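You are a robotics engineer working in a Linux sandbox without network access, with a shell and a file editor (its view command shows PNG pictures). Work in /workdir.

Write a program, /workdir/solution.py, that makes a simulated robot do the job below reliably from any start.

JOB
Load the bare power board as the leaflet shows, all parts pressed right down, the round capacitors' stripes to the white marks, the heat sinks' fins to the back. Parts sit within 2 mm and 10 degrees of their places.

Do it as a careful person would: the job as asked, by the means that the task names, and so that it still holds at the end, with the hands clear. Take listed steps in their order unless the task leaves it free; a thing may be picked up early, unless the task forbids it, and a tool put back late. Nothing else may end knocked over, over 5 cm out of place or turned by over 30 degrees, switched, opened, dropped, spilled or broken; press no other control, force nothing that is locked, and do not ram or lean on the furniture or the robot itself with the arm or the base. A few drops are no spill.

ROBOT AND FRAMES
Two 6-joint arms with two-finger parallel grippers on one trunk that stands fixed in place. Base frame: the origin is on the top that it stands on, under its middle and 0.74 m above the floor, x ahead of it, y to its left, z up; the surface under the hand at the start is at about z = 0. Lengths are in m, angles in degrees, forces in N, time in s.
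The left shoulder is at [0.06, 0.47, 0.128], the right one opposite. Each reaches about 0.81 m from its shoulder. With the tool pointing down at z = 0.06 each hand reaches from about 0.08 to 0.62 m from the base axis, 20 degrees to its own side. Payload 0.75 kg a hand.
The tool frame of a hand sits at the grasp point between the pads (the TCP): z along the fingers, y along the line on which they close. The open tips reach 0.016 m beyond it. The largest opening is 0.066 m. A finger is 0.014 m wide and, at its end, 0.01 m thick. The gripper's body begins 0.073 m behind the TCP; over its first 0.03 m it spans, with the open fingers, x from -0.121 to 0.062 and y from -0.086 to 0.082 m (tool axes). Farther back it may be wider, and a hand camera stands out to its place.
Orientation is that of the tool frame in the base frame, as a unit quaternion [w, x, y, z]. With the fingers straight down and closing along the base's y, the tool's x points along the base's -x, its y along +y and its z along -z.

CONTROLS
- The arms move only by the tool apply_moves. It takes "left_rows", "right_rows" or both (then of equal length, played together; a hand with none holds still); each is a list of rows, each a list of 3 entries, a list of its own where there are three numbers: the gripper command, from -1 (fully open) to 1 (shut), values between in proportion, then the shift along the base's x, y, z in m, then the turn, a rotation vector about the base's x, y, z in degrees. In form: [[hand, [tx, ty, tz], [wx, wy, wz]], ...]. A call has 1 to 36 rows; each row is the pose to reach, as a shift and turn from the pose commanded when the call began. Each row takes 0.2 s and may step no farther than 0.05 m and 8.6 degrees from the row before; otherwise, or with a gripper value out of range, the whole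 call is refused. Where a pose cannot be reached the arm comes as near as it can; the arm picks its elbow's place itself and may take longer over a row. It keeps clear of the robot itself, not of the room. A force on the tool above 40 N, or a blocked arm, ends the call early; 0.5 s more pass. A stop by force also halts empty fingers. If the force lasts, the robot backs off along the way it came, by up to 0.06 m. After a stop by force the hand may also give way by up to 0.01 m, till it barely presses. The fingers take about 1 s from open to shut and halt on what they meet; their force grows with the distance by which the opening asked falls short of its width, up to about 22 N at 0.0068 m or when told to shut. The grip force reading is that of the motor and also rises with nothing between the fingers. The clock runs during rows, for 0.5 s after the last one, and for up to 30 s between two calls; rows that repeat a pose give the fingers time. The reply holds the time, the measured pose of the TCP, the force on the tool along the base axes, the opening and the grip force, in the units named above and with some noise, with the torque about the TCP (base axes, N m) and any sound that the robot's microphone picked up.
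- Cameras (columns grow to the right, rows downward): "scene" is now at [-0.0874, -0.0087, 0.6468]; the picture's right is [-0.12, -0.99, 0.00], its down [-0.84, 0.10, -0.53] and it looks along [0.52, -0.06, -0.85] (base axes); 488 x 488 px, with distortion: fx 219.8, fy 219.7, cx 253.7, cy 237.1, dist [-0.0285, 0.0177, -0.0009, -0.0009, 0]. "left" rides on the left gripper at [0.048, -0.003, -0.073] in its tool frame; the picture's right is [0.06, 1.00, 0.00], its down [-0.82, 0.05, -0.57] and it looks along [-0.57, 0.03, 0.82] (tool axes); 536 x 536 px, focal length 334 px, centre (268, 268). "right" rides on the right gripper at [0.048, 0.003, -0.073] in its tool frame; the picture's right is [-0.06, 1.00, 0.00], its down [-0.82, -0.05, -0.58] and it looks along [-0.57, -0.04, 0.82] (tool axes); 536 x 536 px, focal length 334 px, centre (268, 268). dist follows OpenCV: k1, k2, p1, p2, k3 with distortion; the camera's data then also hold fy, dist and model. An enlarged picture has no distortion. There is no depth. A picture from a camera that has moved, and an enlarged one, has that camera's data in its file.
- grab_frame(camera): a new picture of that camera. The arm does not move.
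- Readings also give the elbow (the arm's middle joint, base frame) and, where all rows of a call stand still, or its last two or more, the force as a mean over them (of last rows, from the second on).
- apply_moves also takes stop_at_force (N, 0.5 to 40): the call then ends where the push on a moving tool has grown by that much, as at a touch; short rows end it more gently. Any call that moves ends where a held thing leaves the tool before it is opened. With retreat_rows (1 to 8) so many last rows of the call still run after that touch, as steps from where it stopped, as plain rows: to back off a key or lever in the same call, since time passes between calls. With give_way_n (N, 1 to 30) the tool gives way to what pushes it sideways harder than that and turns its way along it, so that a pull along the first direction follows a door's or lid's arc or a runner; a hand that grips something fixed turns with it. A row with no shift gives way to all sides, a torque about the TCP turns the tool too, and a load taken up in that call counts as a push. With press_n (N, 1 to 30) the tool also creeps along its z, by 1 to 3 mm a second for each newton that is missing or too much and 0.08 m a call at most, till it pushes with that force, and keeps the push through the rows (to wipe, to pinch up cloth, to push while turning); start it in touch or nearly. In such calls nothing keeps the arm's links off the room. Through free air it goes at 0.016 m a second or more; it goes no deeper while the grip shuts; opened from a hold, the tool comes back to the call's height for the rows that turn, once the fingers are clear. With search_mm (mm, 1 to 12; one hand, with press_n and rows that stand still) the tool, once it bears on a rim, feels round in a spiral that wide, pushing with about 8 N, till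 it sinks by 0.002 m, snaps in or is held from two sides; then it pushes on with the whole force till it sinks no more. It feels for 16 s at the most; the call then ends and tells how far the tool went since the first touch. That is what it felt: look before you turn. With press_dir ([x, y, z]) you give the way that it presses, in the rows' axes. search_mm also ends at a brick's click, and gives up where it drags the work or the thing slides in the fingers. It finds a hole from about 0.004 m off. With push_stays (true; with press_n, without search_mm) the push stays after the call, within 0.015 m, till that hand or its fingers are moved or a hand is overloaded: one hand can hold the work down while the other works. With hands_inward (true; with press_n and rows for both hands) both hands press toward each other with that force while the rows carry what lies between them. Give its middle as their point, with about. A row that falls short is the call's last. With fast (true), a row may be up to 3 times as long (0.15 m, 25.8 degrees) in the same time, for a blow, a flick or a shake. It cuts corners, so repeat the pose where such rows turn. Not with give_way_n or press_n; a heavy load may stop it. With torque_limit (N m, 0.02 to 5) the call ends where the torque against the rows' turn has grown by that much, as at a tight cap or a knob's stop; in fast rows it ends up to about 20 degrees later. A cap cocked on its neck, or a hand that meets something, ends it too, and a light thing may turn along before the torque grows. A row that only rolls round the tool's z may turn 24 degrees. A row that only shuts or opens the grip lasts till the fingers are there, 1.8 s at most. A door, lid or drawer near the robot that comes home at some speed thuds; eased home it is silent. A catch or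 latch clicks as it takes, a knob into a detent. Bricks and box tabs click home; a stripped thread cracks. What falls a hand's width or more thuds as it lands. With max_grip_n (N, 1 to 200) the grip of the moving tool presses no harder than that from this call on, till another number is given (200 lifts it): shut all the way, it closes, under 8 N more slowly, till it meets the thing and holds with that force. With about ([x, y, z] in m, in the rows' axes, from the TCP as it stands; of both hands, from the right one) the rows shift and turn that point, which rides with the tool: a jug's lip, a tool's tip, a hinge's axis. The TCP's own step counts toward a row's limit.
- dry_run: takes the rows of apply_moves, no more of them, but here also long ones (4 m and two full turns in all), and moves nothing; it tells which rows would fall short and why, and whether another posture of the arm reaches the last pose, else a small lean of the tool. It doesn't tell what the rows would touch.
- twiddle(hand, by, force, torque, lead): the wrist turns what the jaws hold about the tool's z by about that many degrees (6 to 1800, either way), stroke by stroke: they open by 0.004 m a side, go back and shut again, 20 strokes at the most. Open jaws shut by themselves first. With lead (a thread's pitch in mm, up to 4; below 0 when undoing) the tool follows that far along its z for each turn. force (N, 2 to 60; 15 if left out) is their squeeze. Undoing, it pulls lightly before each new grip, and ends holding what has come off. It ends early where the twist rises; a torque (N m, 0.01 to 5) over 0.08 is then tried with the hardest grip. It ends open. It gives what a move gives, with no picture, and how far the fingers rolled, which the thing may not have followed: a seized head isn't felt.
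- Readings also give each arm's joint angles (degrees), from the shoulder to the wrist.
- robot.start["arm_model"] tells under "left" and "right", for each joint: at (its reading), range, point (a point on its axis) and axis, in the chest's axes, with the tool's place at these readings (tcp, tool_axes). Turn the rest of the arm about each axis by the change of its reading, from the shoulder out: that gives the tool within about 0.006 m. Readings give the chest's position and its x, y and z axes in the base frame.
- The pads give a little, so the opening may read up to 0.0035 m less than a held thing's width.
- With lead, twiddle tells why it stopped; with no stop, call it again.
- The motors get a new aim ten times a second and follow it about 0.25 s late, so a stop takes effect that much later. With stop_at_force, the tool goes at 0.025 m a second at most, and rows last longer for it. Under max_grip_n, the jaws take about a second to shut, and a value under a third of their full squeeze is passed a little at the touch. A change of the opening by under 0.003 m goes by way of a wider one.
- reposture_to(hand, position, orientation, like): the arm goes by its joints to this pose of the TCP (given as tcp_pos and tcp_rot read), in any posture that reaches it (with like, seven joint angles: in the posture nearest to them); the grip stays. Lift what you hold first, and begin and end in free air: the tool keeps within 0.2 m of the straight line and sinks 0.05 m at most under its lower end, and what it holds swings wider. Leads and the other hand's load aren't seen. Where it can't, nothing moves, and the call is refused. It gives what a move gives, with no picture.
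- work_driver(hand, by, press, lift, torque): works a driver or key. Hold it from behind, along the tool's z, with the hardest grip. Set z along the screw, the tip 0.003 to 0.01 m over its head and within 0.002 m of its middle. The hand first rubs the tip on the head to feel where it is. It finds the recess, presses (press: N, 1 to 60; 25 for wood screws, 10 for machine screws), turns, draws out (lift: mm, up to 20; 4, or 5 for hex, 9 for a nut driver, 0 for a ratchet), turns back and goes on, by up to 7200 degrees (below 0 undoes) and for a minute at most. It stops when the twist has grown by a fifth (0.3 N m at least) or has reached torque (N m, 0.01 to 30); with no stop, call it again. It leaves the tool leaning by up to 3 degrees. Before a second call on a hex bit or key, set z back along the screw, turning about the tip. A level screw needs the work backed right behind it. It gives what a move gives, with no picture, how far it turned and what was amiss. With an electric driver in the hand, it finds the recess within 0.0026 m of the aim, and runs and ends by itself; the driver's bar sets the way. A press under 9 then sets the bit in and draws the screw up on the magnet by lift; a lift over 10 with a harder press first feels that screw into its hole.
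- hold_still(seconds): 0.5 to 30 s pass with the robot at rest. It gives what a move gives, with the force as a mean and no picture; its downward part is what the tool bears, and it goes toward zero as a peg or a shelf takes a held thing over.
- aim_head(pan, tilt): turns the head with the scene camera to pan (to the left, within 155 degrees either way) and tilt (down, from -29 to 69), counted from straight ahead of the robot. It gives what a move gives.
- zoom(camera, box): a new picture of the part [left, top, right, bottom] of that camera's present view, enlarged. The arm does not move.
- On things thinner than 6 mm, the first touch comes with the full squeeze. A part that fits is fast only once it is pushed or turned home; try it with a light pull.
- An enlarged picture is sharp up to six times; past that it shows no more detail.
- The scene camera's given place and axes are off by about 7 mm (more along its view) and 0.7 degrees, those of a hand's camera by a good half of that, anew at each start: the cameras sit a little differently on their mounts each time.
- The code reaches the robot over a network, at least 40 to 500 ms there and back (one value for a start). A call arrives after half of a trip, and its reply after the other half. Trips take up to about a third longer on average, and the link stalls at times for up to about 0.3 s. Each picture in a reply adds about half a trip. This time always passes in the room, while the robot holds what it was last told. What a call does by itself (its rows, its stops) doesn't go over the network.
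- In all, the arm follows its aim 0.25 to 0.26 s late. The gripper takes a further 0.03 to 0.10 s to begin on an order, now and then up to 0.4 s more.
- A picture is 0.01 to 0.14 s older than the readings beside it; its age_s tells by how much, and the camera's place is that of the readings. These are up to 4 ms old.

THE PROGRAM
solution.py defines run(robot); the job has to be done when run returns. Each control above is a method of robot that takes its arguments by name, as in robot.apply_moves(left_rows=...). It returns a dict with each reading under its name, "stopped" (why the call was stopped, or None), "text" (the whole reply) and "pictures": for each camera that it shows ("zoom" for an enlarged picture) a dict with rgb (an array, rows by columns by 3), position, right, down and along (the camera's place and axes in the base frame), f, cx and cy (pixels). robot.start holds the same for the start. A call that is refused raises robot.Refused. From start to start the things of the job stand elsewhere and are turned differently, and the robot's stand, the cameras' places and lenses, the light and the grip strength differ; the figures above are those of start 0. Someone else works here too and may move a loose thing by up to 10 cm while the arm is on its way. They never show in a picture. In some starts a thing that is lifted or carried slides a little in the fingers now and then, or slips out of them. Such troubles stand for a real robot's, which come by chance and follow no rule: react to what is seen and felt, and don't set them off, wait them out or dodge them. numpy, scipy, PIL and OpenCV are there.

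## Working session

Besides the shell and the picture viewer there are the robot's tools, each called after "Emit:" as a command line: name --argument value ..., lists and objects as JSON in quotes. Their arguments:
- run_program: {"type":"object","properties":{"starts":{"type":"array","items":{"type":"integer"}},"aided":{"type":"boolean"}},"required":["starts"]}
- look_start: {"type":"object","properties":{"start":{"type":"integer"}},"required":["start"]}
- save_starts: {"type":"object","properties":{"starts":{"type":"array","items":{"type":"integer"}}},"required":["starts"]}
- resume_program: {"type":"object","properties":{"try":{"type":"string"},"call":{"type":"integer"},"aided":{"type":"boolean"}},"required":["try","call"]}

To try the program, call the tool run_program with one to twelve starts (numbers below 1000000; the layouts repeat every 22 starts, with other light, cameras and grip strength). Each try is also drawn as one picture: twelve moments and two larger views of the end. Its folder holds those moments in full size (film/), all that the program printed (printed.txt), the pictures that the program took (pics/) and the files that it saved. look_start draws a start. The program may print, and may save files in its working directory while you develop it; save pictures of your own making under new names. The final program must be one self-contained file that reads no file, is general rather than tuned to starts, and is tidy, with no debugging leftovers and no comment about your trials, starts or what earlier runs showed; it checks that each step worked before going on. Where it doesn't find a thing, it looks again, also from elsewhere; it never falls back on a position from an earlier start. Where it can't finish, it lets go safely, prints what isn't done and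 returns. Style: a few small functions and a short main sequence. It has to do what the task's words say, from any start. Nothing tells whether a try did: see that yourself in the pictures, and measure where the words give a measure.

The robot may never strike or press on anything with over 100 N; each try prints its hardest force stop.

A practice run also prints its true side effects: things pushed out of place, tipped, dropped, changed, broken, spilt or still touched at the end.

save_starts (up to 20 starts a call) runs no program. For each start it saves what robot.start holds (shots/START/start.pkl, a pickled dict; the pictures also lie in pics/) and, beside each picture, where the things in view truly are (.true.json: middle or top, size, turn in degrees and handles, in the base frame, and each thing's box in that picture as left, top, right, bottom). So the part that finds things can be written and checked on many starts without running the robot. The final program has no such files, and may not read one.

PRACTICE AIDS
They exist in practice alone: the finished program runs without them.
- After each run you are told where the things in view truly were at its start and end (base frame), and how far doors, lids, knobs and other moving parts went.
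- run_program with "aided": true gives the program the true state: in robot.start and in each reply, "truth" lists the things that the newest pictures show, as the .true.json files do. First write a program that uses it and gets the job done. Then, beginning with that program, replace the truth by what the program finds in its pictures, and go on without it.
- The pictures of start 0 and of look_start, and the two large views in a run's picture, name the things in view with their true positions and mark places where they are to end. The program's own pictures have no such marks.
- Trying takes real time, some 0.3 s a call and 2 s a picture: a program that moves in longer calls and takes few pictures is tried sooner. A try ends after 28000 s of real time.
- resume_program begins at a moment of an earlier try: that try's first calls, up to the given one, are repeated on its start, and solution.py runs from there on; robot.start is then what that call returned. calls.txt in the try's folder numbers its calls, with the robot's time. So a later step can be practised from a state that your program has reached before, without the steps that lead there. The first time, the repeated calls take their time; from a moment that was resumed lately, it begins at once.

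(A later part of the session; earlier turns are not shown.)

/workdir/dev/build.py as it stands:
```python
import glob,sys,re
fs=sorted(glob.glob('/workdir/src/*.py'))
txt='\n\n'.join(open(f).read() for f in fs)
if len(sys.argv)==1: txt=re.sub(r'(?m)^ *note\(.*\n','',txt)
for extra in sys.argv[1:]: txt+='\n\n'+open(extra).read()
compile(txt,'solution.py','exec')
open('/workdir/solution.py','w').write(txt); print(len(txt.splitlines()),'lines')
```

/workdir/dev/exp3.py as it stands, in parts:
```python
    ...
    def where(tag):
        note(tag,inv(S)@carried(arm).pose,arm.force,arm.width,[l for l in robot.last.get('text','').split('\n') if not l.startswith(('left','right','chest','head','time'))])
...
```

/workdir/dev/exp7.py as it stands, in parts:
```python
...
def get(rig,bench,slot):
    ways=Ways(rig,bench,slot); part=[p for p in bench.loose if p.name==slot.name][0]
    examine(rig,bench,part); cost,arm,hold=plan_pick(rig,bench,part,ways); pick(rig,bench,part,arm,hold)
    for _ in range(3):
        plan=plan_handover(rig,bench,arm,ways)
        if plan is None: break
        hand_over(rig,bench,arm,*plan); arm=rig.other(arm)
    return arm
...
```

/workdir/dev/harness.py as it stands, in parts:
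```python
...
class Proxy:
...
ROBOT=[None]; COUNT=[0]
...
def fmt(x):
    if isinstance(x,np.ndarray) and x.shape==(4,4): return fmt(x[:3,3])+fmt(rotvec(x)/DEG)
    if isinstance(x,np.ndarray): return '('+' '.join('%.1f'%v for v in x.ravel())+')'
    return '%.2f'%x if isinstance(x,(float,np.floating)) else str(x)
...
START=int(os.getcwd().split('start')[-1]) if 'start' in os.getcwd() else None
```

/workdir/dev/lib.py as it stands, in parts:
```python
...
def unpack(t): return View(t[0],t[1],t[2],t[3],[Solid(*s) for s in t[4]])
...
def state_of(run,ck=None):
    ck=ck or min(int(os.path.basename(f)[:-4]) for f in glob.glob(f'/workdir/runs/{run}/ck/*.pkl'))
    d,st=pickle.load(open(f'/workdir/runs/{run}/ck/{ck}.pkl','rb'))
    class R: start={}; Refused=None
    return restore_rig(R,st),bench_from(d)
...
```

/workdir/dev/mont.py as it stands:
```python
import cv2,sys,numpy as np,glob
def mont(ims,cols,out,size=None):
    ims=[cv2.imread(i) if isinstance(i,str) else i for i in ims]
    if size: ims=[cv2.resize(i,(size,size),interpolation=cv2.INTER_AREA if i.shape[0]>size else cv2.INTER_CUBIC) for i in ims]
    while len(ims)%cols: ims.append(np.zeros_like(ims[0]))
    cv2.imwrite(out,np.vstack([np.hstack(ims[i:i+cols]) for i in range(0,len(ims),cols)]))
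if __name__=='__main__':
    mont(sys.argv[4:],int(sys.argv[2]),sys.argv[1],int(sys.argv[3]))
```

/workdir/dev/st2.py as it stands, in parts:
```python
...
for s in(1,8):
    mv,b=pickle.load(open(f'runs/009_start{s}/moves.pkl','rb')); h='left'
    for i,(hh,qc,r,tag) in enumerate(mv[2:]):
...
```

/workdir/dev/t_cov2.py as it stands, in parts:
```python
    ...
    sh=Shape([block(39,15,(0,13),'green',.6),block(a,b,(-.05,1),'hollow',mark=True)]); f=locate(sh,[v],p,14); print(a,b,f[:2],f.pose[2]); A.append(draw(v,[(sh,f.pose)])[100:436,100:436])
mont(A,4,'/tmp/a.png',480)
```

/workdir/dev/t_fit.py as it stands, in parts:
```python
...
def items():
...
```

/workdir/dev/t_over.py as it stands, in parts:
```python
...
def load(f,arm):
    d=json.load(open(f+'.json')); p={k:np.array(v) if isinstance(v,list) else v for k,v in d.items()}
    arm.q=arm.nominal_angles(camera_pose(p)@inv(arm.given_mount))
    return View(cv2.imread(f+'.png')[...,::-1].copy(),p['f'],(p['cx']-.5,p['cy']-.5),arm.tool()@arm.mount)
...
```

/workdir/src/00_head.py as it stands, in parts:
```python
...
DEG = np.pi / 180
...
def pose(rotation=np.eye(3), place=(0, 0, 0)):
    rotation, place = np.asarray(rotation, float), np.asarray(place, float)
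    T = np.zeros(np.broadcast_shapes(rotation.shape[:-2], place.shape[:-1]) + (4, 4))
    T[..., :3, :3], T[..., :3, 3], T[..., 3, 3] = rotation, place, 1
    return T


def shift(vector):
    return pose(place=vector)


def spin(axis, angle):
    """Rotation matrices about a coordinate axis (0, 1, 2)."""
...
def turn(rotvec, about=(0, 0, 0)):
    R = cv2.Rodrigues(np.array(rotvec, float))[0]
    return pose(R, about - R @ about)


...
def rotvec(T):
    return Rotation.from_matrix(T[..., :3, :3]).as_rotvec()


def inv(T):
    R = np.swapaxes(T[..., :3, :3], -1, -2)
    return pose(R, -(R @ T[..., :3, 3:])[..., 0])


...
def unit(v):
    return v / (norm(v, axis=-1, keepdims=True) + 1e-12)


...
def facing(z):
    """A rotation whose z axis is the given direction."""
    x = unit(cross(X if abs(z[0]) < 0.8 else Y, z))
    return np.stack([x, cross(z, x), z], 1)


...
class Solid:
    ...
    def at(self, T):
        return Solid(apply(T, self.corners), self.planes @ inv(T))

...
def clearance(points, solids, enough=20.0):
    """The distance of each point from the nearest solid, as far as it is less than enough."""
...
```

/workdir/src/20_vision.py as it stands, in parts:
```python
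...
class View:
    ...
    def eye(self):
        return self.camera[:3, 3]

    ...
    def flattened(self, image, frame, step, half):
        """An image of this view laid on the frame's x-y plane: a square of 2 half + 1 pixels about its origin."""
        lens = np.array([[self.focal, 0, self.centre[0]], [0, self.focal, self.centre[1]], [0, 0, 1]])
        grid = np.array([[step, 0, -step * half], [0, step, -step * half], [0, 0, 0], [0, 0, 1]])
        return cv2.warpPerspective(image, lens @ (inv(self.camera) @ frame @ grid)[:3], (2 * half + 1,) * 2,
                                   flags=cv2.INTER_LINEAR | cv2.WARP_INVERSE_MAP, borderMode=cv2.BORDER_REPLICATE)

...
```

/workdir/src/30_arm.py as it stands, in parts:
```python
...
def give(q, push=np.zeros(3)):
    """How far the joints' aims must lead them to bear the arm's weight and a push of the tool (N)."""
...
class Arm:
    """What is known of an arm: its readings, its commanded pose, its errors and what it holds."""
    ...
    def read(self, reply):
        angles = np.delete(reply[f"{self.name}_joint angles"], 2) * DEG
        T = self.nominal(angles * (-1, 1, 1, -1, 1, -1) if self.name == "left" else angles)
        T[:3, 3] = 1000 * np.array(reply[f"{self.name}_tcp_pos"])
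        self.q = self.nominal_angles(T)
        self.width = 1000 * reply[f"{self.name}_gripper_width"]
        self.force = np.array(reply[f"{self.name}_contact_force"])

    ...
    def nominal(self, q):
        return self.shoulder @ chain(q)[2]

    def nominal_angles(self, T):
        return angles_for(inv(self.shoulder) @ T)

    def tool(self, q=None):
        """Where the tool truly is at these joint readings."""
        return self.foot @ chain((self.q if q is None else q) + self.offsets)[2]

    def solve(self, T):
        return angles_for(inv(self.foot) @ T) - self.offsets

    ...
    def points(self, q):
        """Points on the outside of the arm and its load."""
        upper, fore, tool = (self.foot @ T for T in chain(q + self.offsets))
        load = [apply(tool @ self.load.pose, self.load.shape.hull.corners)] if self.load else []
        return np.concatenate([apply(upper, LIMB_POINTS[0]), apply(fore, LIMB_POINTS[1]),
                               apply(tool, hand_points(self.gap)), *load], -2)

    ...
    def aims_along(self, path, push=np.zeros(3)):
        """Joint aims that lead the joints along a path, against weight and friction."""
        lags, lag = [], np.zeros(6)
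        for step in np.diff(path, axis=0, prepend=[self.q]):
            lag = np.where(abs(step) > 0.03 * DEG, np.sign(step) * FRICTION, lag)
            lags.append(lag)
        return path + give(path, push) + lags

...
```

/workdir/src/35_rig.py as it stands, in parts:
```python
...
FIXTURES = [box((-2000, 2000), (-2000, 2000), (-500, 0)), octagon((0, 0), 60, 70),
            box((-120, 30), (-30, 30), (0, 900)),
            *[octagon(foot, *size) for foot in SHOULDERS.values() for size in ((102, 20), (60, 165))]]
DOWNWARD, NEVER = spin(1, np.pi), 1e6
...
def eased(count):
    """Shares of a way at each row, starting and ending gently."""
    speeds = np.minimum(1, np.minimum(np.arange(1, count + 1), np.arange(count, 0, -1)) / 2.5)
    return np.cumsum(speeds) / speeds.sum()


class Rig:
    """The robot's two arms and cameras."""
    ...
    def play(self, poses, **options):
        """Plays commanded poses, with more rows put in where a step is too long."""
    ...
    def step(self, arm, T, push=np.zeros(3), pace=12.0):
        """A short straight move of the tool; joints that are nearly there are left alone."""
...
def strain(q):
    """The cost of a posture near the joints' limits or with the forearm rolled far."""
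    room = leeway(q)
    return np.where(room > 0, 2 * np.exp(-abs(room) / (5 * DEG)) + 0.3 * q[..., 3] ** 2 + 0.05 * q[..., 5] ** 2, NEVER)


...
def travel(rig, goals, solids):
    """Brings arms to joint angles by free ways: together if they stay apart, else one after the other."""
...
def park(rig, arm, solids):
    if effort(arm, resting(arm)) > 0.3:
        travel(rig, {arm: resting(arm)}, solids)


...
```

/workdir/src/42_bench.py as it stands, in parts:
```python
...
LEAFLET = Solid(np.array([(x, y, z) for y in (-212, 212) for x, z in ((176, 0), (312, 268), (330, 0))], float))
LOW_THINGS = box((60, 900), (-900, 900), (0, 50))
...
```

View /tmp/m.png

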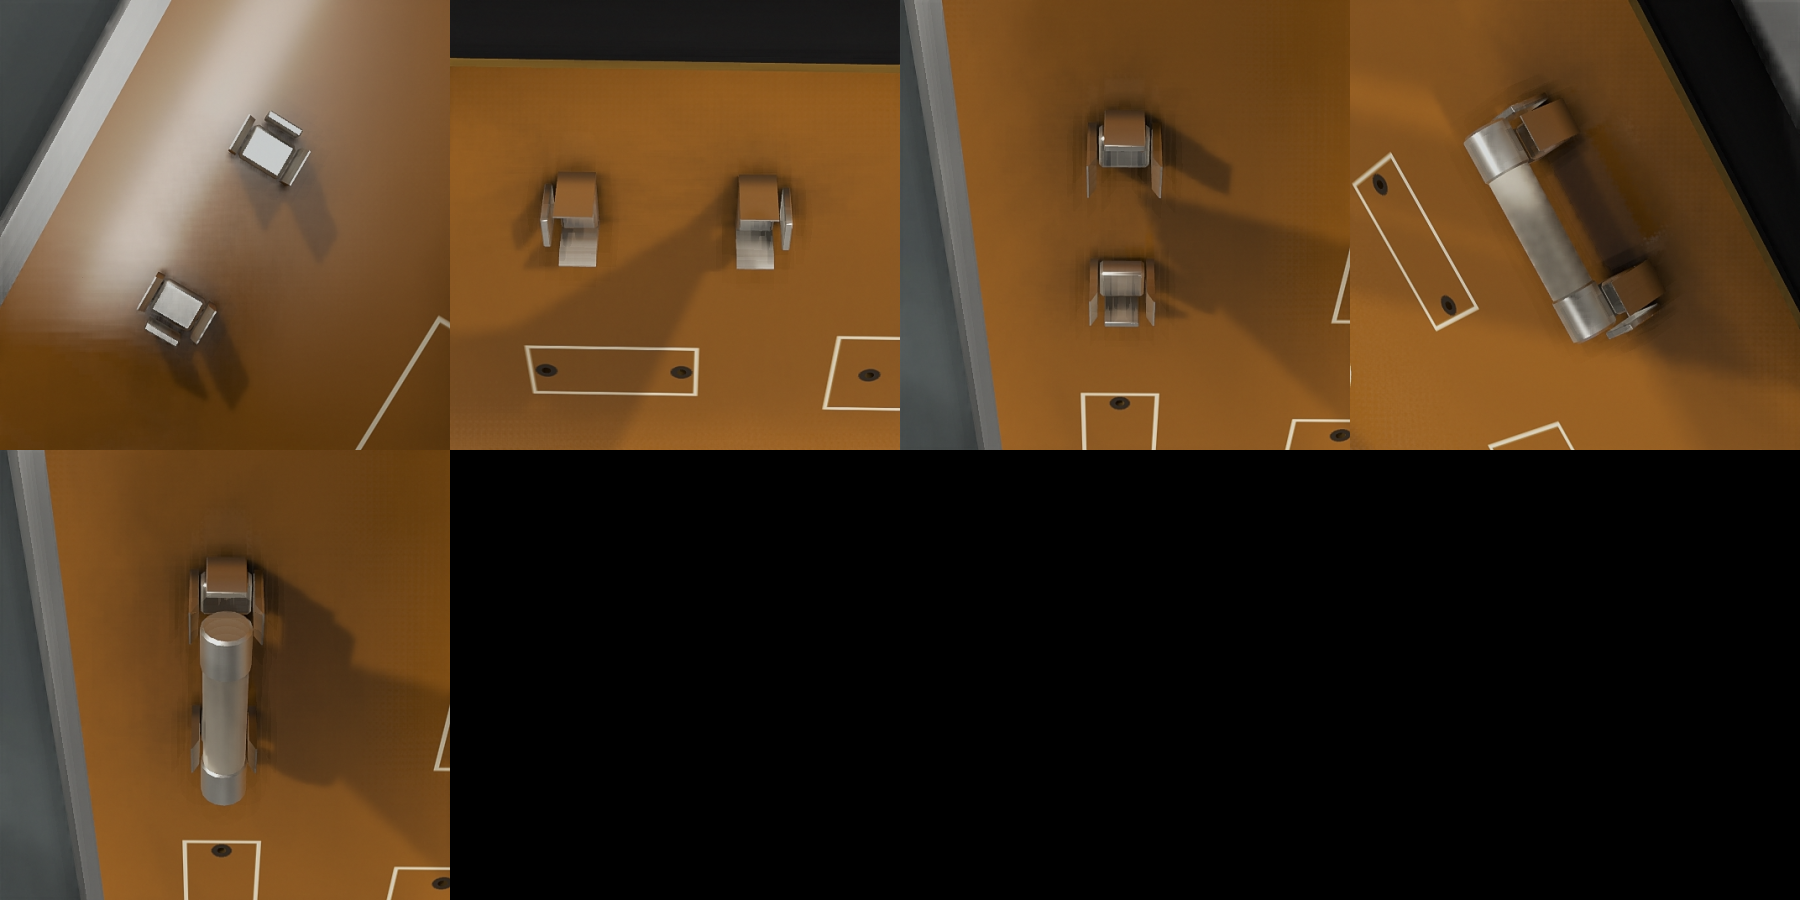

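```bash
cd /workdir/dev; cat > t_clip.py <<'EOF'
from lib import *
R='../runs/017_start6/'
def L(n): return unpack(pickle.load(open(R+n+'.pkl','rb')))
ims=[]
for n,frames in (('clips0',[pose(np.eye(3),(-58,-69,z)) for z in (3,9)]),
                 ('clips1',[pose(spin(0,np.pi/2),(-58,-69+y,5)) for y in (-3.5,0)]),
                 ('clips2',[pose(spin(2,-np.pi/2)@spin(0,np.pi/2),(-58+x,-69,5)) for x in (-16,10)]),
                 ('after0_0',[pose(spin(0,np.pi/2),(-58,-69+y,5)) for y in (-3.5,0)])):
    v=L(n); print(n,v.eye)
    for F in frames:
        im=v.flattened(v.rgb,F,0.05,450)[::-1,:,::-1].copy()[150:750]
        for k in range(-22,23):
            x=450+k*20; cv2.line(im,(x,0),(x,600 if k%5==0 else 8),(0,255,0) if k else (0,0,255),1)
            y=300+k*20; cv2.line(im,(0,y),(900 if k%5==0 else 8,y),(0,255,0) if k else (0,0,255),1)
        cv2.putText(im,n+str(F[:3,3]),(10,30),0,0.7,(255,255,255),2); ims.append(im)
mont(ims[:4],2,'/tmp/a.png'); mont(ims[4:],2,'/tmp/b.png')
EOF
python3 t_clip.py
```

```text
clips0 [-60.63 -72.92 142.08]
clips1 [ -59.15 -167.25  104.91]
clips2 [-154.37  -70.18  108.84]
after0_0 [ -57.63 -166.68  104.99]
```

View /tmp/a.png

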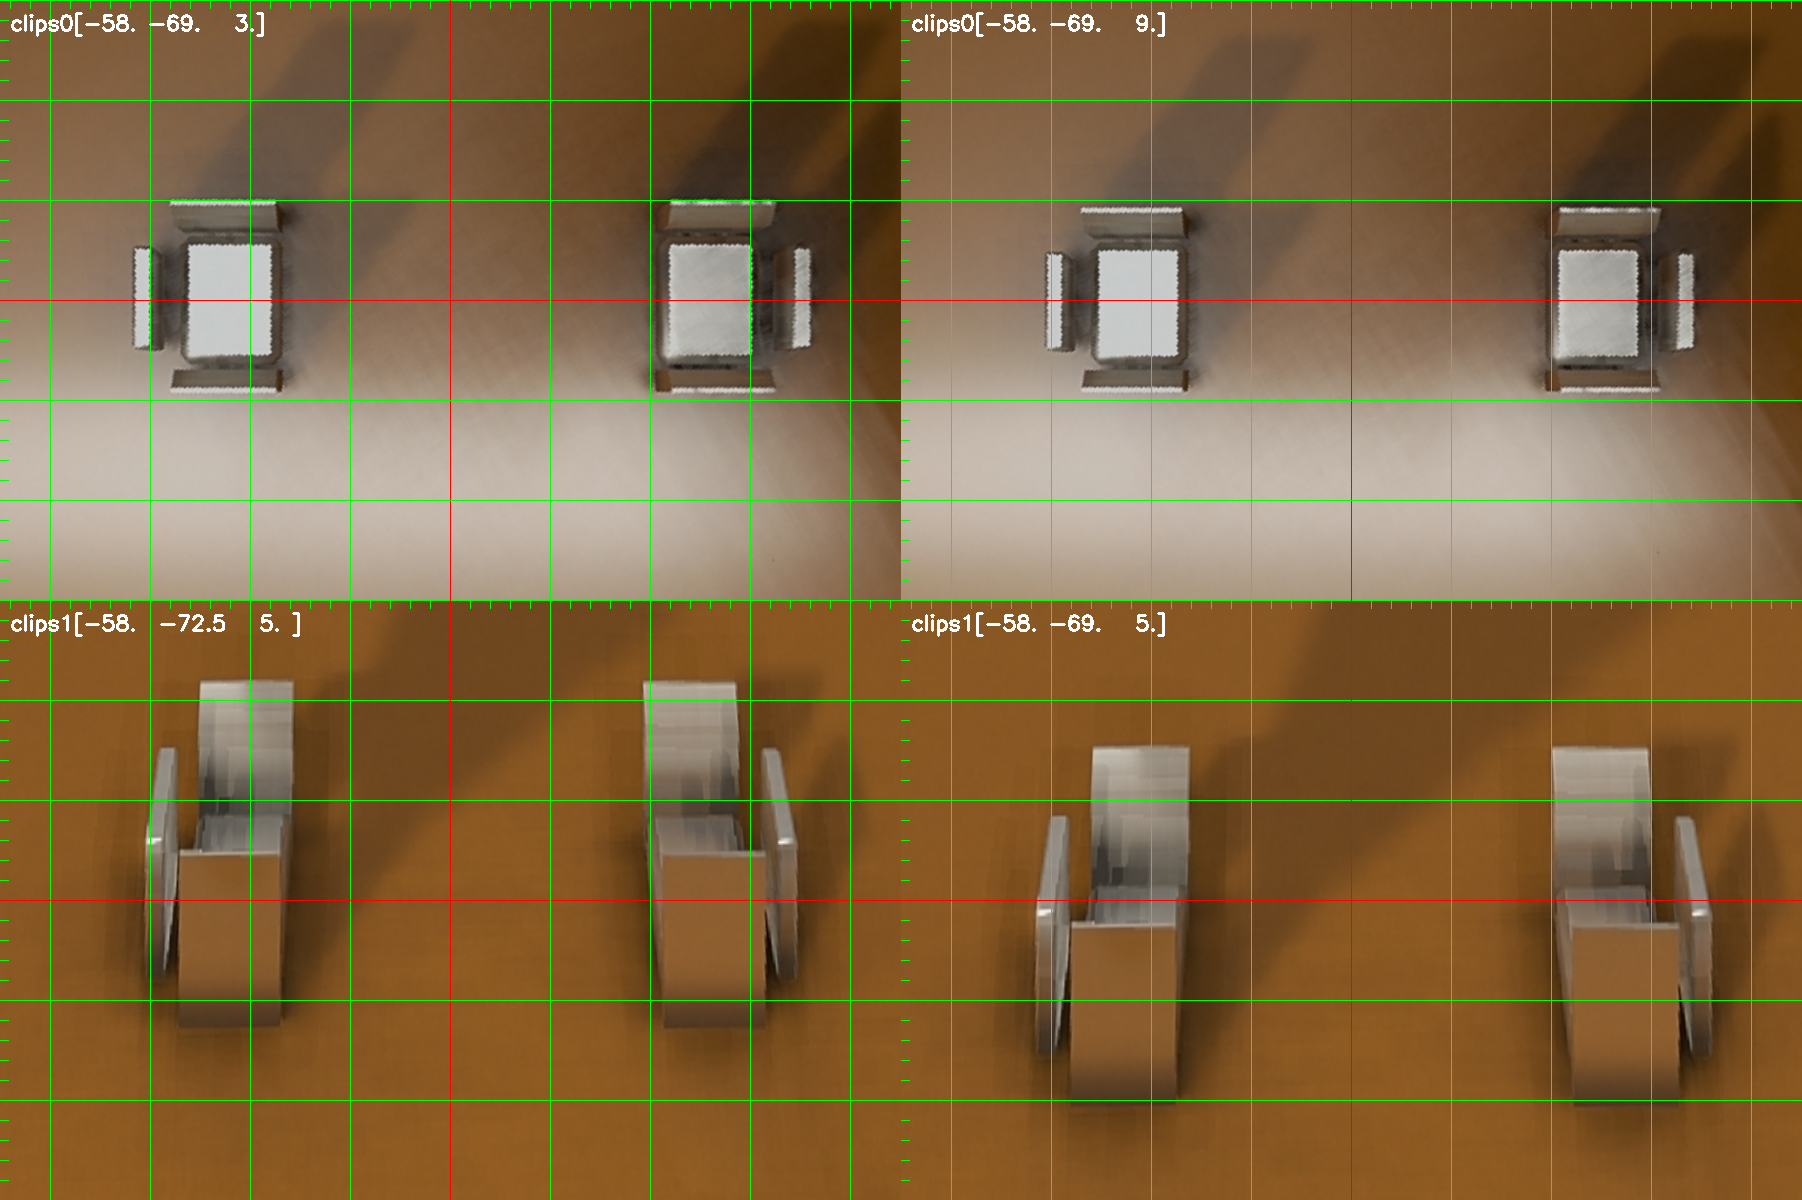

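View /tmp/b.png

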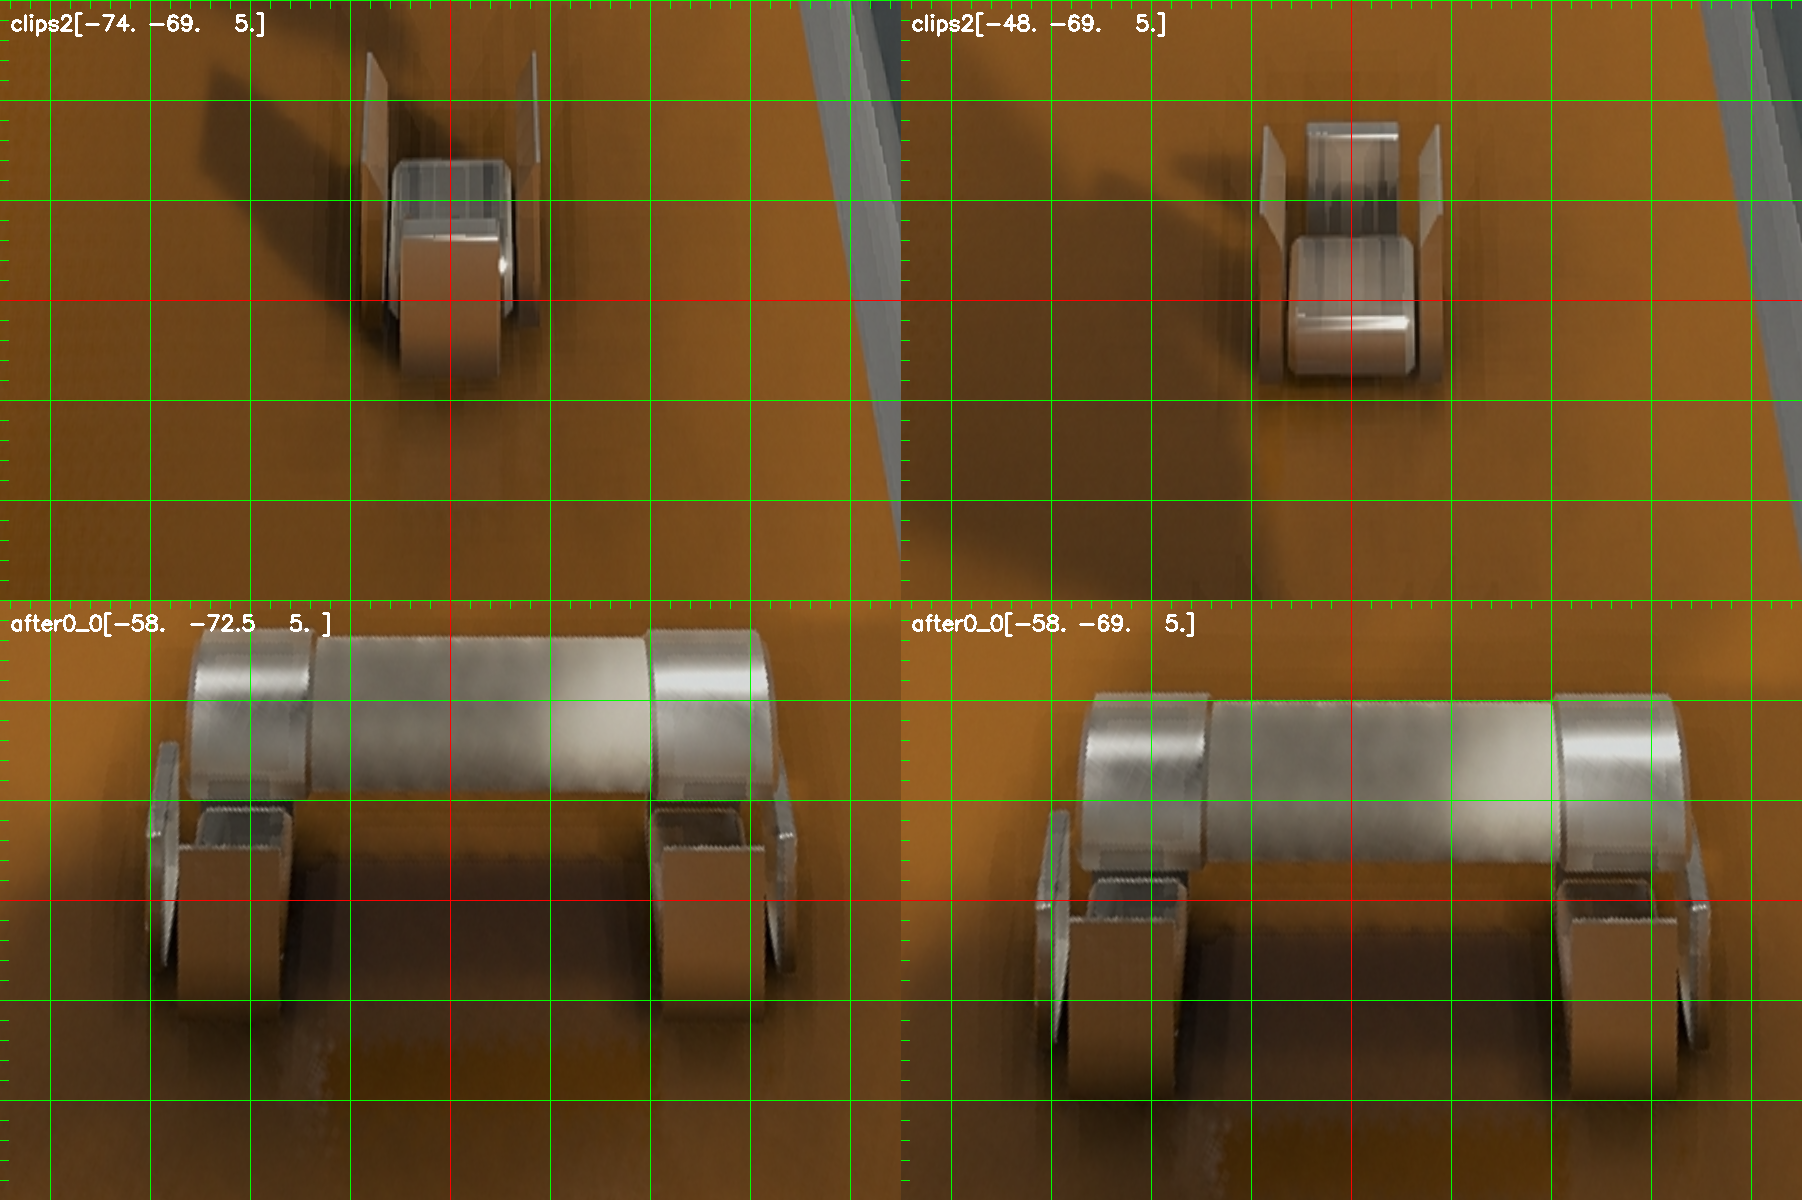

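```bash
cd /workdir/dev; cat > t_x.py <<'EOF'
from lib import *
for run,ck in (('017_start6',76),('017_start6',172)):
    rig,b=state_of(run,ck); a=rig.arms[1]
    print(fmt(a.q/DEG),'lead',fmt((a.nominal_angles(a.aim)-a.q)/DEG),'grav',fmt(give(a.q)/DEG),'push30',fmt((give(a.q,-30*Z)-give(a.q))/DEG),fmt(a.aim[:3,3]-a.nominal(a.q)[:3,3]),a.force)
EOF
python3 t_x.py; cd ../runs/017_start6; ls dbg | grep jpg | tr '\n' ' '; sed -n 100,125p calls.txt; ls pics | tail -5
```

```text
(57.4 16.0 101.1 1.3 61.0 -32.3) lead (-0.0 1.6 1.1 -0.0 -0.3 -0.0) grav (0.0 -0.9 -0.5 0.1 -0.1 0.0) push30 (0.0 1.6 1.1 -0.1 0.2 0.0) (-3.8 -6.3 -16.5) [-2.6 -3.7 22.5]
(44.8 -7.0 131.5 -6.9 49.3 -128.9) lead (0.1 -0.8 0.0 -0.1 -0.2 0.5) grav (0.0 -0.5 -0.4 0.0 0.0 0.0) push30 (0.0 1.1 1.1 0.4 0.6 0.0) (1.0 1.1 3.9) [ 3.1 -4.5 10.8]
0001_examine.jpg 0002_examine.jpg 0003_again.jpg 0004_inspect.jpg 0005_inspect.jpg 0006_inspect.jpg 0007_inspect.jpg 0008_inspect.jpg 0009_inspect.jpg 0010_inspect.jpg 0011_again.jpg 0012_examine.jpg 0013_examine.jpg 0014_again.jpg 0015_inspect.jpg 0016_inspect.jpg 0017_again.jpg 0018_examine.jpg 0019_examine.jpg 0020_again.jpg 0021_inspect.jpg 0022_inspect.jpg 0023_again.jpg 0024_inspect.jpg 0025_inspect.jpg 0026_again.jpg 0027_inspect.jpg 0028_inspect.jpg 0029_inspect.jpg 0030_inspect.jpg 0031_again.jpg 0032_examine.jpg 0033_examine.jpg 0034_again.jpg 0035_inspect.jpg 0036_inspect.jpg 0037_again.jpg 100 159.7 s apply_moves
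101 159.8 s zoom
102 168.3 s apply_moves
103 173.7 s apply_moves
104 174.5 s apply_moves
105 174.6 s zoom
106 175.0 s zoom
107 176.7 s apply_moves
108 177.5 s apply_moves
109 178.4 s apply_moves
110 179.5 s apply_moves
111 180.5 s apply_moves
112 181.3 s apply_moves
113 182.7 s apply_moves
114 188.6 s apply_moves
115 194.1 s apply_moves
116 195.8 s apply_moves
117 197.1 s apply_moves
118 198.7 s apply_moves
119 201.3 s apply_moves
120 201.5 s zoom
121 205.7 s apply_moves
122 205.8 s zoom
123 214.1 s apply_moves
124 214.3 s zoom
125 215.7 s apply_moves
223_zoom.png
226_zoom.json
226_zoom.png
227_zoom.json
227_zoom.png
```

```bash
cd /workdir/runs/017_start6; python3 ../../dev/mont.py /tmp/m.png 4 450 dbg/{0016_inspect,0017_again,0036_inspect,0037_again,0025_inspect,0026_again,0027_inspect,0028_inspect,0029_inspect,0030_inspect,0031_again,0015_inspect}.jpg
```

```text
(no output)
```

View /tmp/m.png

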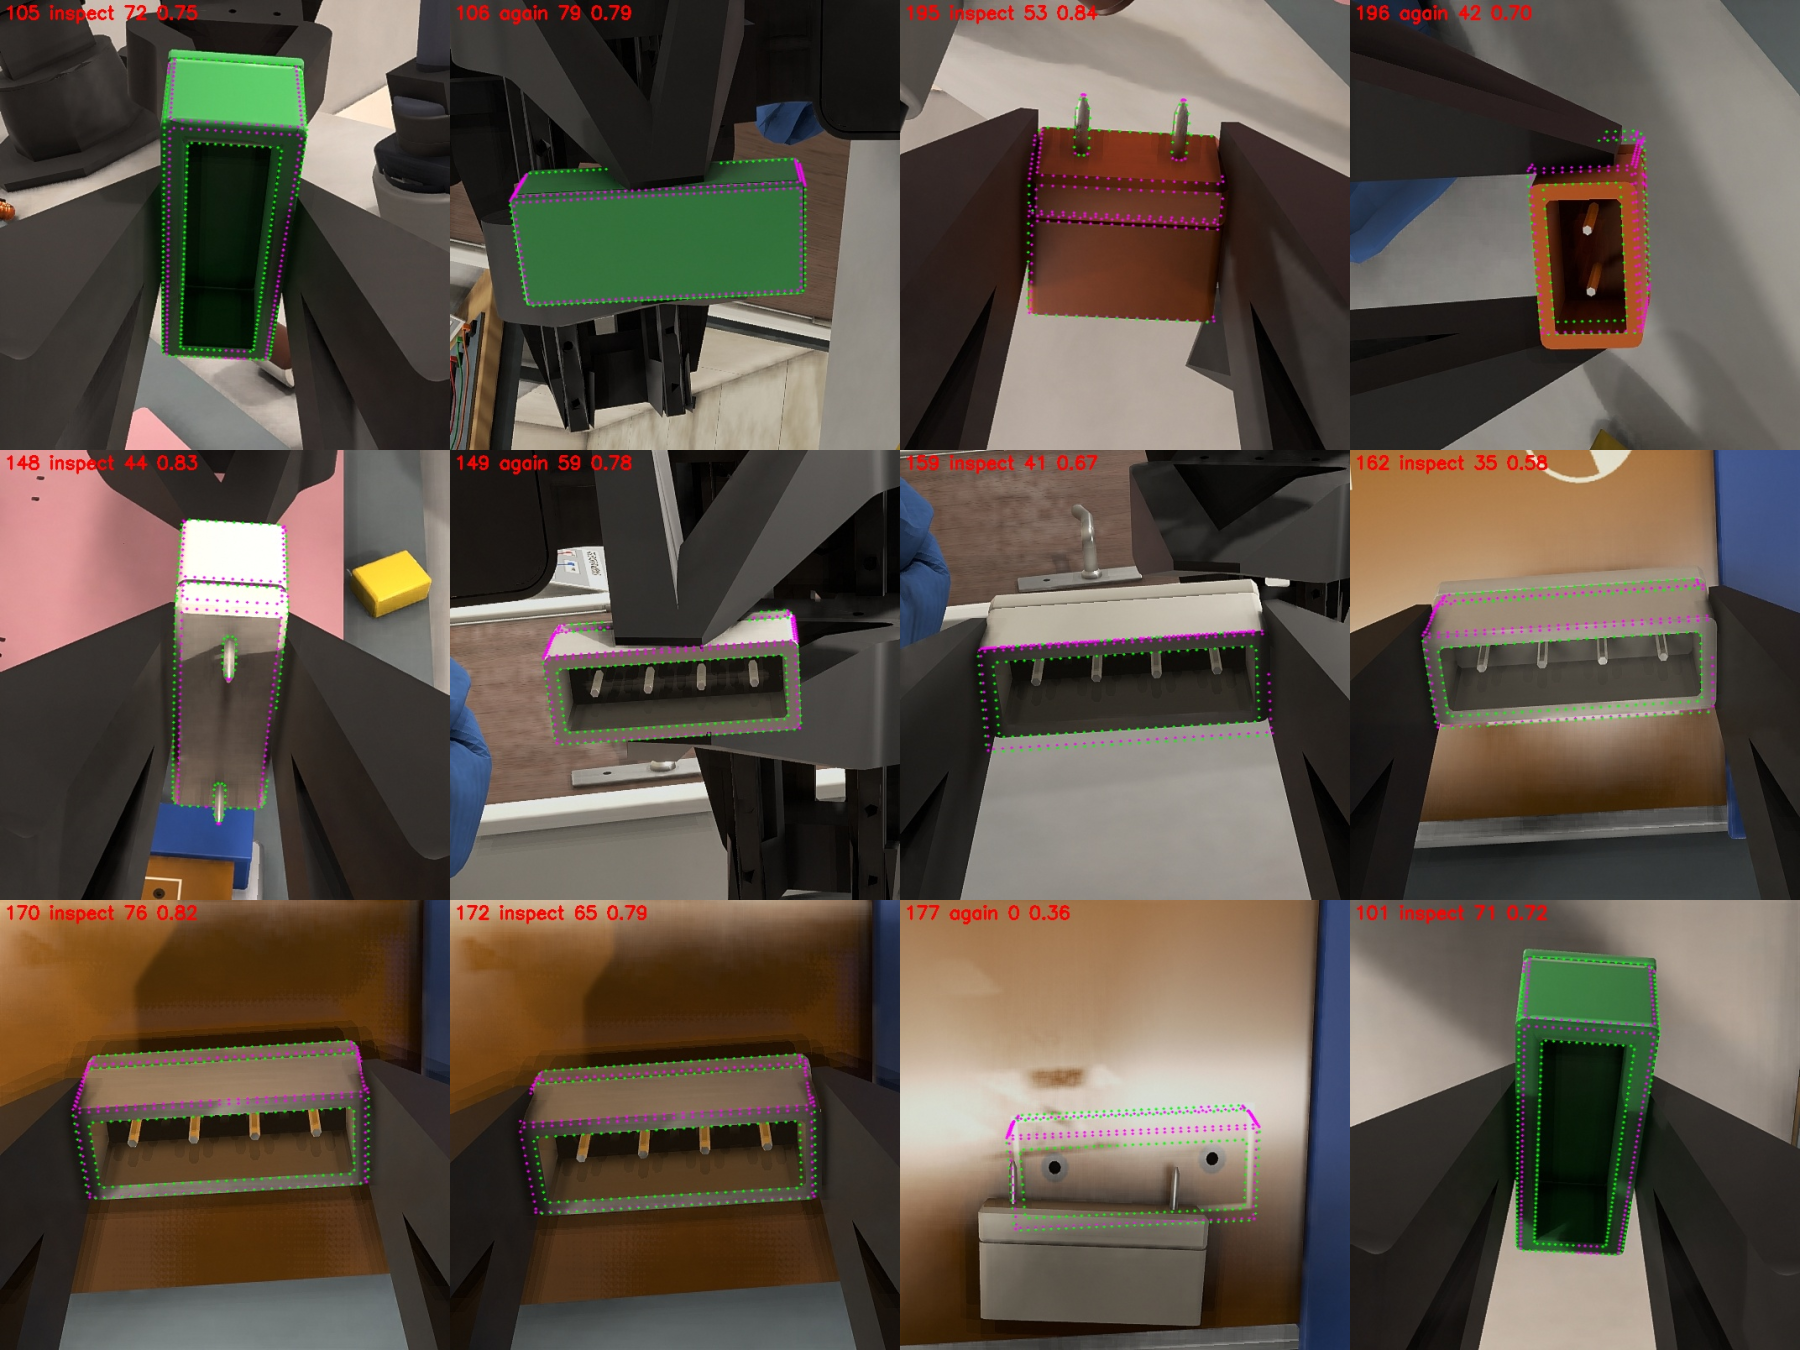

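```bash
cd /workdir/runs/017_start6; grep -o "^168.*" log.txt | sed 's/"[a-z]* joints allow[^"]*",\?//g' | tr -s ' ' ; grep -o "^66.*" log.txt | sed 's/"[a-z]* joints allow[^"]*",\?//g' | tr -s ' '
```

```text
168 269 above (0.9 2.6 6.6)(0.1 0.0 -0.1) (0.0 -0.1 0.4) 27.40 [ 'left_mean force: [-5.16, 11.47, -1.1]', 'right_mean force: [-0.73, -0.32, -0.46]', 'left_mean force: [-5.23, 10.86, -1.24]', 'right_mean force: [-0.31, 0.23, -0.62]', ]
66 116 above (-0.4 -0.1 8.2)(-0.2 0.1 -0.1) (-3.7 -4.8 0.1) 5.50 [ ]
```

```bash
cd /workdir; cat > dev/exp8.py <<'EOF'
import sys,re
LOG=[]
def resync(rig,arm):
    T=arm.nominal(arm.q+give(arm.q))
    r=rig.robot.reposture_to(hand=arm.name,position=(T[:3,3]/1000).tolist(),orientation=Rotation.from_matrix(T[:3,:3]).as_quat()[[3,0,1,2]].tolist())
    arm.read(r); arm.aim=T; arm.checks[:]=6
_send=Rig.send
def send(s,poses,**o):
    q0={a:a.q for a in poses}; a0={a:a.aim for a in poses}
    st=_send(s,poses,**o)
    for a,Ts in poses.items(): LOG.append(dict(arm=a.name,tag=TAG[0],q0=q0[a],a0=a.nominal_angles(a0[a]),aims=a.nominal_angles(np.array(Ts)),q1=a.q,force=a.force,t=ROBOT[0].t))
    return st
Rig.send=send; TAG=['']
Arm.check_aim=lambda *a:None
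def run(robot):
    sys.stdout=open('log.txt','w',buffering=1)
    robot=ROBOT[0]=Proxy(robot); rig=Rig(robot); L,R=rig.arms; rng=np.random.default_rng(START)
    solids = FIXTURES + [LOW_THINGS.at(shift(25 * Z)), *[LEAFLET.at(shift((290, y, 40))) for y in (-230, 230)]]
    for a in rig.arms: resync(rig,a)
    def posture(arm,kind):
        side=np.sign(arm.shoulder[1,3])
        for _ in range(3000):
            z=unit(np.array([rng.uniform(-.4,.6),-side,rng.uniform(-.9,.1)])) if kind<2 else unit(np.array([rng.uniform(-.4,.4),rng.uniform(-.4,.4),-1]))
            p=np.array([rng.uniform(260,340),side*rng.uniform(100,300) if kind<2 else side*rng.uniform(130,500),rng.uniform(140,220)])
            q=arm.solve(pose(facing(z)@spin(2,rng.uniform(0,7)),p)); q2=arm.solve(arm.tool(q)@shift(-55*Z))
            if strain(q)<1.5 and strain(q2)<1.5 and clearance(arm.points(np.array([q,q2])),solids).min()>19: return q
    for k in range(9):
        goal={a:posture(a,k%3) for a in rig.arms}; T={a:a.tool(q) for a,q in goal.items()}
        TAG[0]='travel'
        try: travel(rig,{a:a.solve(T[a]@shift(-55*Z)) for a in rig.arms},solids)
        except Trouble as e: print(e); continue
        for j,(back,jig) in enumerate(((18,0),(14,0),(0,0),(0,0),(0,2),(0,2),(0,4),(0,1.2))):
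            TAG[0]='step%d'%j; poses={}; want={}
            for a in rig.arms:
                U=want[a]=shift(rng.normal(0,jig,3))@T[a]@shift(-back*Z); here=a.tool()
                count=4 if j==0 else 2 if j==2 else 1
                path=a.solve(np.array([shift((U-here)[:3,3]*t)@turn(rotvec(U@inv(here))*t,here[:3,3])@here for t in eased(count)]))
                path = np.where(abs(path - a.q).max(0) > 0.08 * DEG, path, a.q)
                poses[a]=a.nominal(a.aims_along(path))
            rig.play(poses)
            print(k,j,*[a.name+fmt((inv(a.tool())@want[a])[:3,3]) for a in rig.arms])
            if j==3:
                TAG[0]='wait'; rig.send({a:[a.aim]*5 for a in rig.arms})
    pickle.dump(LOG,open('moves.pkl','wb'))
    y={0:-85,6:-185,2:None}.get(START)
    if y:
        park(rig,L,solids); arm=R; arm.opening=0
        travel(rig,{R:R.solve(pose(DOWNWARD,(330,y,85)))},FIXTURES+[LOW_THINGS]); TAG[0]='push'
        rig.step(arm,pose(DOWNWARD,(330,y,62)))
        for z in range(58,8,-5):
            st=rig.send({arm:[pose(DOWNWARD,(330,y,z))]*2}); print('aim z',z,fmt(arm.tool()),fmt(arm.force),st)
            if st: break
        resp=rig.send({arm:[arm.nominal(arm.q+give(arm.q))]*2}); print('relax',fmt(arm.tool()),fmt(arm.force))
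        for f in (15,30):
            rig.heard=''; t=robot.t; st=rig.send({arm:[arm.aim]*8},press_n=f,press_dir=[0,0,-1]); print('press',f,robot.t-t,fmt(arm.tool()),fmt(arm.force),st,[l for l in rig.heard.split('\n') if 'mean' in l or 'press' in l or 'went' in l])
            rig.send({arm:[arm.aim]*2}); print('after',fmt(arm.tool()),fmt(arm.force))
        rig.send({arm:[shift(30*Z)@arm.aim]*2}); print('up 30',fmt(arm.tool()),fmt(arm.force))
        rig.send({arm:[shift(30*Z)@arm.aim]*2}); print('up 60',fmt(arm.tool()),fmt(arm.force))
        q=arm.q; resync(rig,arm); print('resync',fmt((arm.q-q)/DEG))
    pickle.dump(LOG,open('moves.pkl','wb'))
EOF
python3 dev/build.py dev/harness.py dev/exp8.py
```

```text
2095 lines
```

Emit:
run_program --starts '[0,6,2]'

```text
start 0: the program ran to its end; ended at 179 s after 109 calls; force stops 1, the hardest at 45 N; side effects: none; picture: runs/018_start0/film.png
truly, at the start (base frame, m): bare power board middle [0.35, -0.085, 0.026], turned -90.0 degrees; main transformer middle [0.278, 0.377, 0.02], turned 163.0 degrees; standby transformer middle [0.53, -0.374, 0.012], turned -120.0 degrees; output capacitor middle [0.35, -0.3, 0.025], turned -90.0 degrees; output capacitor middle [0.319, -0.559, 0.008], turned -6.0 degrees; output capacitor middle [0.35, 0.215, 0.025], turned -90.0 degrees; line choke middle [0.498, 0.4, 0.009], turned 140.0 degrees; ring choke middle [0.13, -0.312, 0.012], turned -128.0 degrees; mains capacitor middle [0.499, -0.306, 0.013], turned 78.0 degrees; mains capacitor middle [0.216, -0.301, 0.017], turned -74.0 degrees; relay middle [0.168, -0.342, 0.011], turned 64.0 degrees; bridge rectifier middle [0.322, 0.347, 0.01], turned 91.0 degrees; mains header middle [0.243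, 0.353, 0.012], turned 75.0 degrees; output header middle [0.429, -0.548, 0.005], turned -160.0 degrees; heat sink middle [0.523, 0.245, 0.017], turned 97.0 degrees; heat sink middle [0.182, -0.422, 0.012], turned -72.0 degrees
truly, at the end (base frame, m): bare power board middle [0.35, -0.084, 0.026], turned -90.0 degrees; main transformer middle [0.278, 0.377, 0.02], turned 163.0 degrees; output capacitor middle [0.35, -0.3, 0.025], turned -90.0 degrees; output capacitor middle [0.319, -0.559, 0.008], turned -6.0 degrees; output capacitor middle [0.35, 0.215, 0.025], turned -90.0 degrees; line choke middle [0.498, 0.4, 0.009], turned 140.0 degrees; ring choke middle [0.13, -0.312, 0.012], turned -128.0 degrees; mains capacitor middle [0.499, -0.306, 0.013], turned 78.0 degrees; mains capacitor middle [0.216, -0.301, 0.017], turned -74.0 degrees; relay middle [0.168, -0.342, 0.011], turned 64.0 degrees; bridge rectifier middle [0.322, 0.347, 0.01], turned 91.0 degrees; mains header middle [0.243, 0.353, 0.012], turned 75.0 degrees; output header middle [0.429, -0.548, 0.005], turned -160.0 degrees; heat sink middle [0.523, 0.245, 0.017], turned 97.0 degrees; heat sink middle [0.182, -0.422, 0.012], turned -72.0 degrees; reservoir capacitor middle [0.207, 0.077, 0.02], turned 23.0 degrees

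start 6: the program ran to its end; ended at 171 s after 112 calls; force stops 2, the hardest at 46 N; side effects: none; picture: runs/018_start6/film.png
truly, at the start (base frame, m): bare power board middle [0.35, -0.185, 0.026], turned -90.0 degrees; main transformer middle [0.152, 0.103, 0.016], turned -102.0 degrees; standby transformer middle [0.489, -0.285, 0.019], turned 157.0 degrees; output capacitor middle [0.231, -0.352, 0.015], turned 30.0 degrees; output capacitor middle [0.35, -0.57, 0.025], turned -90.0 degrees; output capacitor middle [0.35, 0.115, 0.025], turned -90.0 degrees; line choke middle [0.547, 0.257, 0.013], turned -2.0 degrees; mains capacitor middle [0.454, -0.343, 0.015], turned -2.0 degrees; mains capacitor middle [0.208, -0.451, 0.013], turned 32.0 degrees; relay middle [0.477, -0.168, 0.018], turned 123.0 degrees; bridge rectifier middle [0.5, -0.104, 0.01], turned 115.0 degrees; mains header middle [0.402, 0.29, 0.005], turned -133.0 degrees; output header middle [0.306, -0.621, 0.012], turned -39.0 degrees; heat sink middle [0.447, 0.115, 0.028], turned -90.0 degrees; heat sink middle [0.195, -0.591, 0.015], turned -16.0 degrees; reservoir capacitor middle [0.153, 0.017, 0.012], turned 0.0 degrees
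truly, at the end (base frame, m): bare power board middle [0.35, -0.185, 0.026], turned -90.0 degrees; main transformer middle [0.152, 0.103, 0.016], turned -102.0 degrees; standby transformer middle [0.489, -0.285, 0.019], turned 157.0 degrees; output capacitor middle [0.35, -0.57, 0.025], turned -90.0 degrees; output capacitor middle [0.35, 0.115, 0.025], turned -90.0 degrees; line choke middle [0.547, 0.257, 0.013], turned -2.0 degrees; mains capacitor middle [0.455, -0.343, 0.015], turned -2.0 degrees; mains capacitor middle [0.208, -0.451, 0.013], turned 32.0 degrees; relay middle [0.477, -0.168, 0.018], turned 123.0 degrees; bridge rectifier middle [0.5, -0.104, 0.01], turned 115.0 degrees; mains header middle [0.402, 0.29, 0.005], turned -133.0 degrees; output header middle [0.306, -0.621, 0.012], turned -39.0 degrees; heat sink middle [0.447, 0.115, 0.028], turned -90.0 degrees; heat sink middle [0.195, -0.591, 0.015], turned -16.0 degrees; reservoir capacitor middle [0.153, 0.017, 0.012], turned 0.0 degrees; reservoir capacitor middle [0.152, 0.173, 0.012], turned 92.0 degrees

start 2: the program ran to its end; ended at 136 s after 93 calls; force stops 0; side effects: none; picture: runs/018_start2/film.png
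truly, at the start (base frame, m): bare power board middle [0.35, 0.015, 0.026], turned -90.0 degrees; main transformer middle [0.37, 0.48, 0.021], turned -74.0 degrees; standby transformer middle [0.547, -0.36, 0.012], turned -9.0 degrees; output capacitor middle [0.35, -0.2, 0.025], turned -90.0 degrees; output capacitor middle [0.392, -0.432, 0.015], turned -71.0 degrees; output capacitor middle [0.35, 0.315, 0.025], turned -90.0 degrees; line choke middle [0.348, 0.177, 0.016], turned -172.0 degrees; ring choke middle [0.263, -0.46, 0.007], turned -78.0 degrees; mains capacitor middle [0.445, -0.2, 0.022], turned -90.0 degrees; mains capacitor middle [0.153, -0.217, 0.006], turned 74.0 degrees; relay middle [0.419, -0.423, 0.015], turned -110.0 degrees; bridge rectifier middle [0.499, 0.221, 0.01], turned -173.0 degrees; mains header middle [0.48, 0.159, 0.012], turned -29.0 degrees; output header middle [0.528, -0.254, 0.005], turned -167.0 degrees; heat sink middle [0.521, 0.317, 0.013], turned -144.0 degrees; heat sink middle [0.239, -0.324, 0.032], turned 18.0 degrees
truly, at the end (base frame, m): bare power board middle [0.35, 0.015, 0.026], turned -90.0 degrees; main transformer middle [0.37, 0.48, 0.021], turned -74.0 degrees; standby transformer middle [0.547, -0.36, 0.012], turned -9.0 degrees; output capacitor middle [0.35, -0.2, 0.025], turned -90.0 degrees; output capacitor middle [0.392, -0.432, 0.015], turned -127.0 degrees; output capacitor middle [0.35, 0.315, 0.025], turned -90.0 degrees; line choke middle [0.348, 0.177, 0.016], turned -172.0 degrees; ring choke middle [0.263, -0.46, 0.007], turned -78.0 degrees; mains capacitor middle [0.445, -0.2, 0.022], turned -90.0 degrees; mains capacitor middle [0.153, -0.217, 0.006], turned 74.0 degrees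; relay middle [0.419, -0.423, 0.015], turned -110.0 degrees; bridge rectifier middle [0.499, 0.221, 0.01], turned -173.0 degrees; mains header middle [0.481, 0.159, 0.012], turned -29.0 degrees; output header middle [0.528, -0.254, 0.005], turned -167.0 degrees; heat sink middle [0.522, 0.317, 0.013], turned -145.0 degrees; heat sink middle [0.24, -0.299, 0.032], turned 17.0 degrees
```

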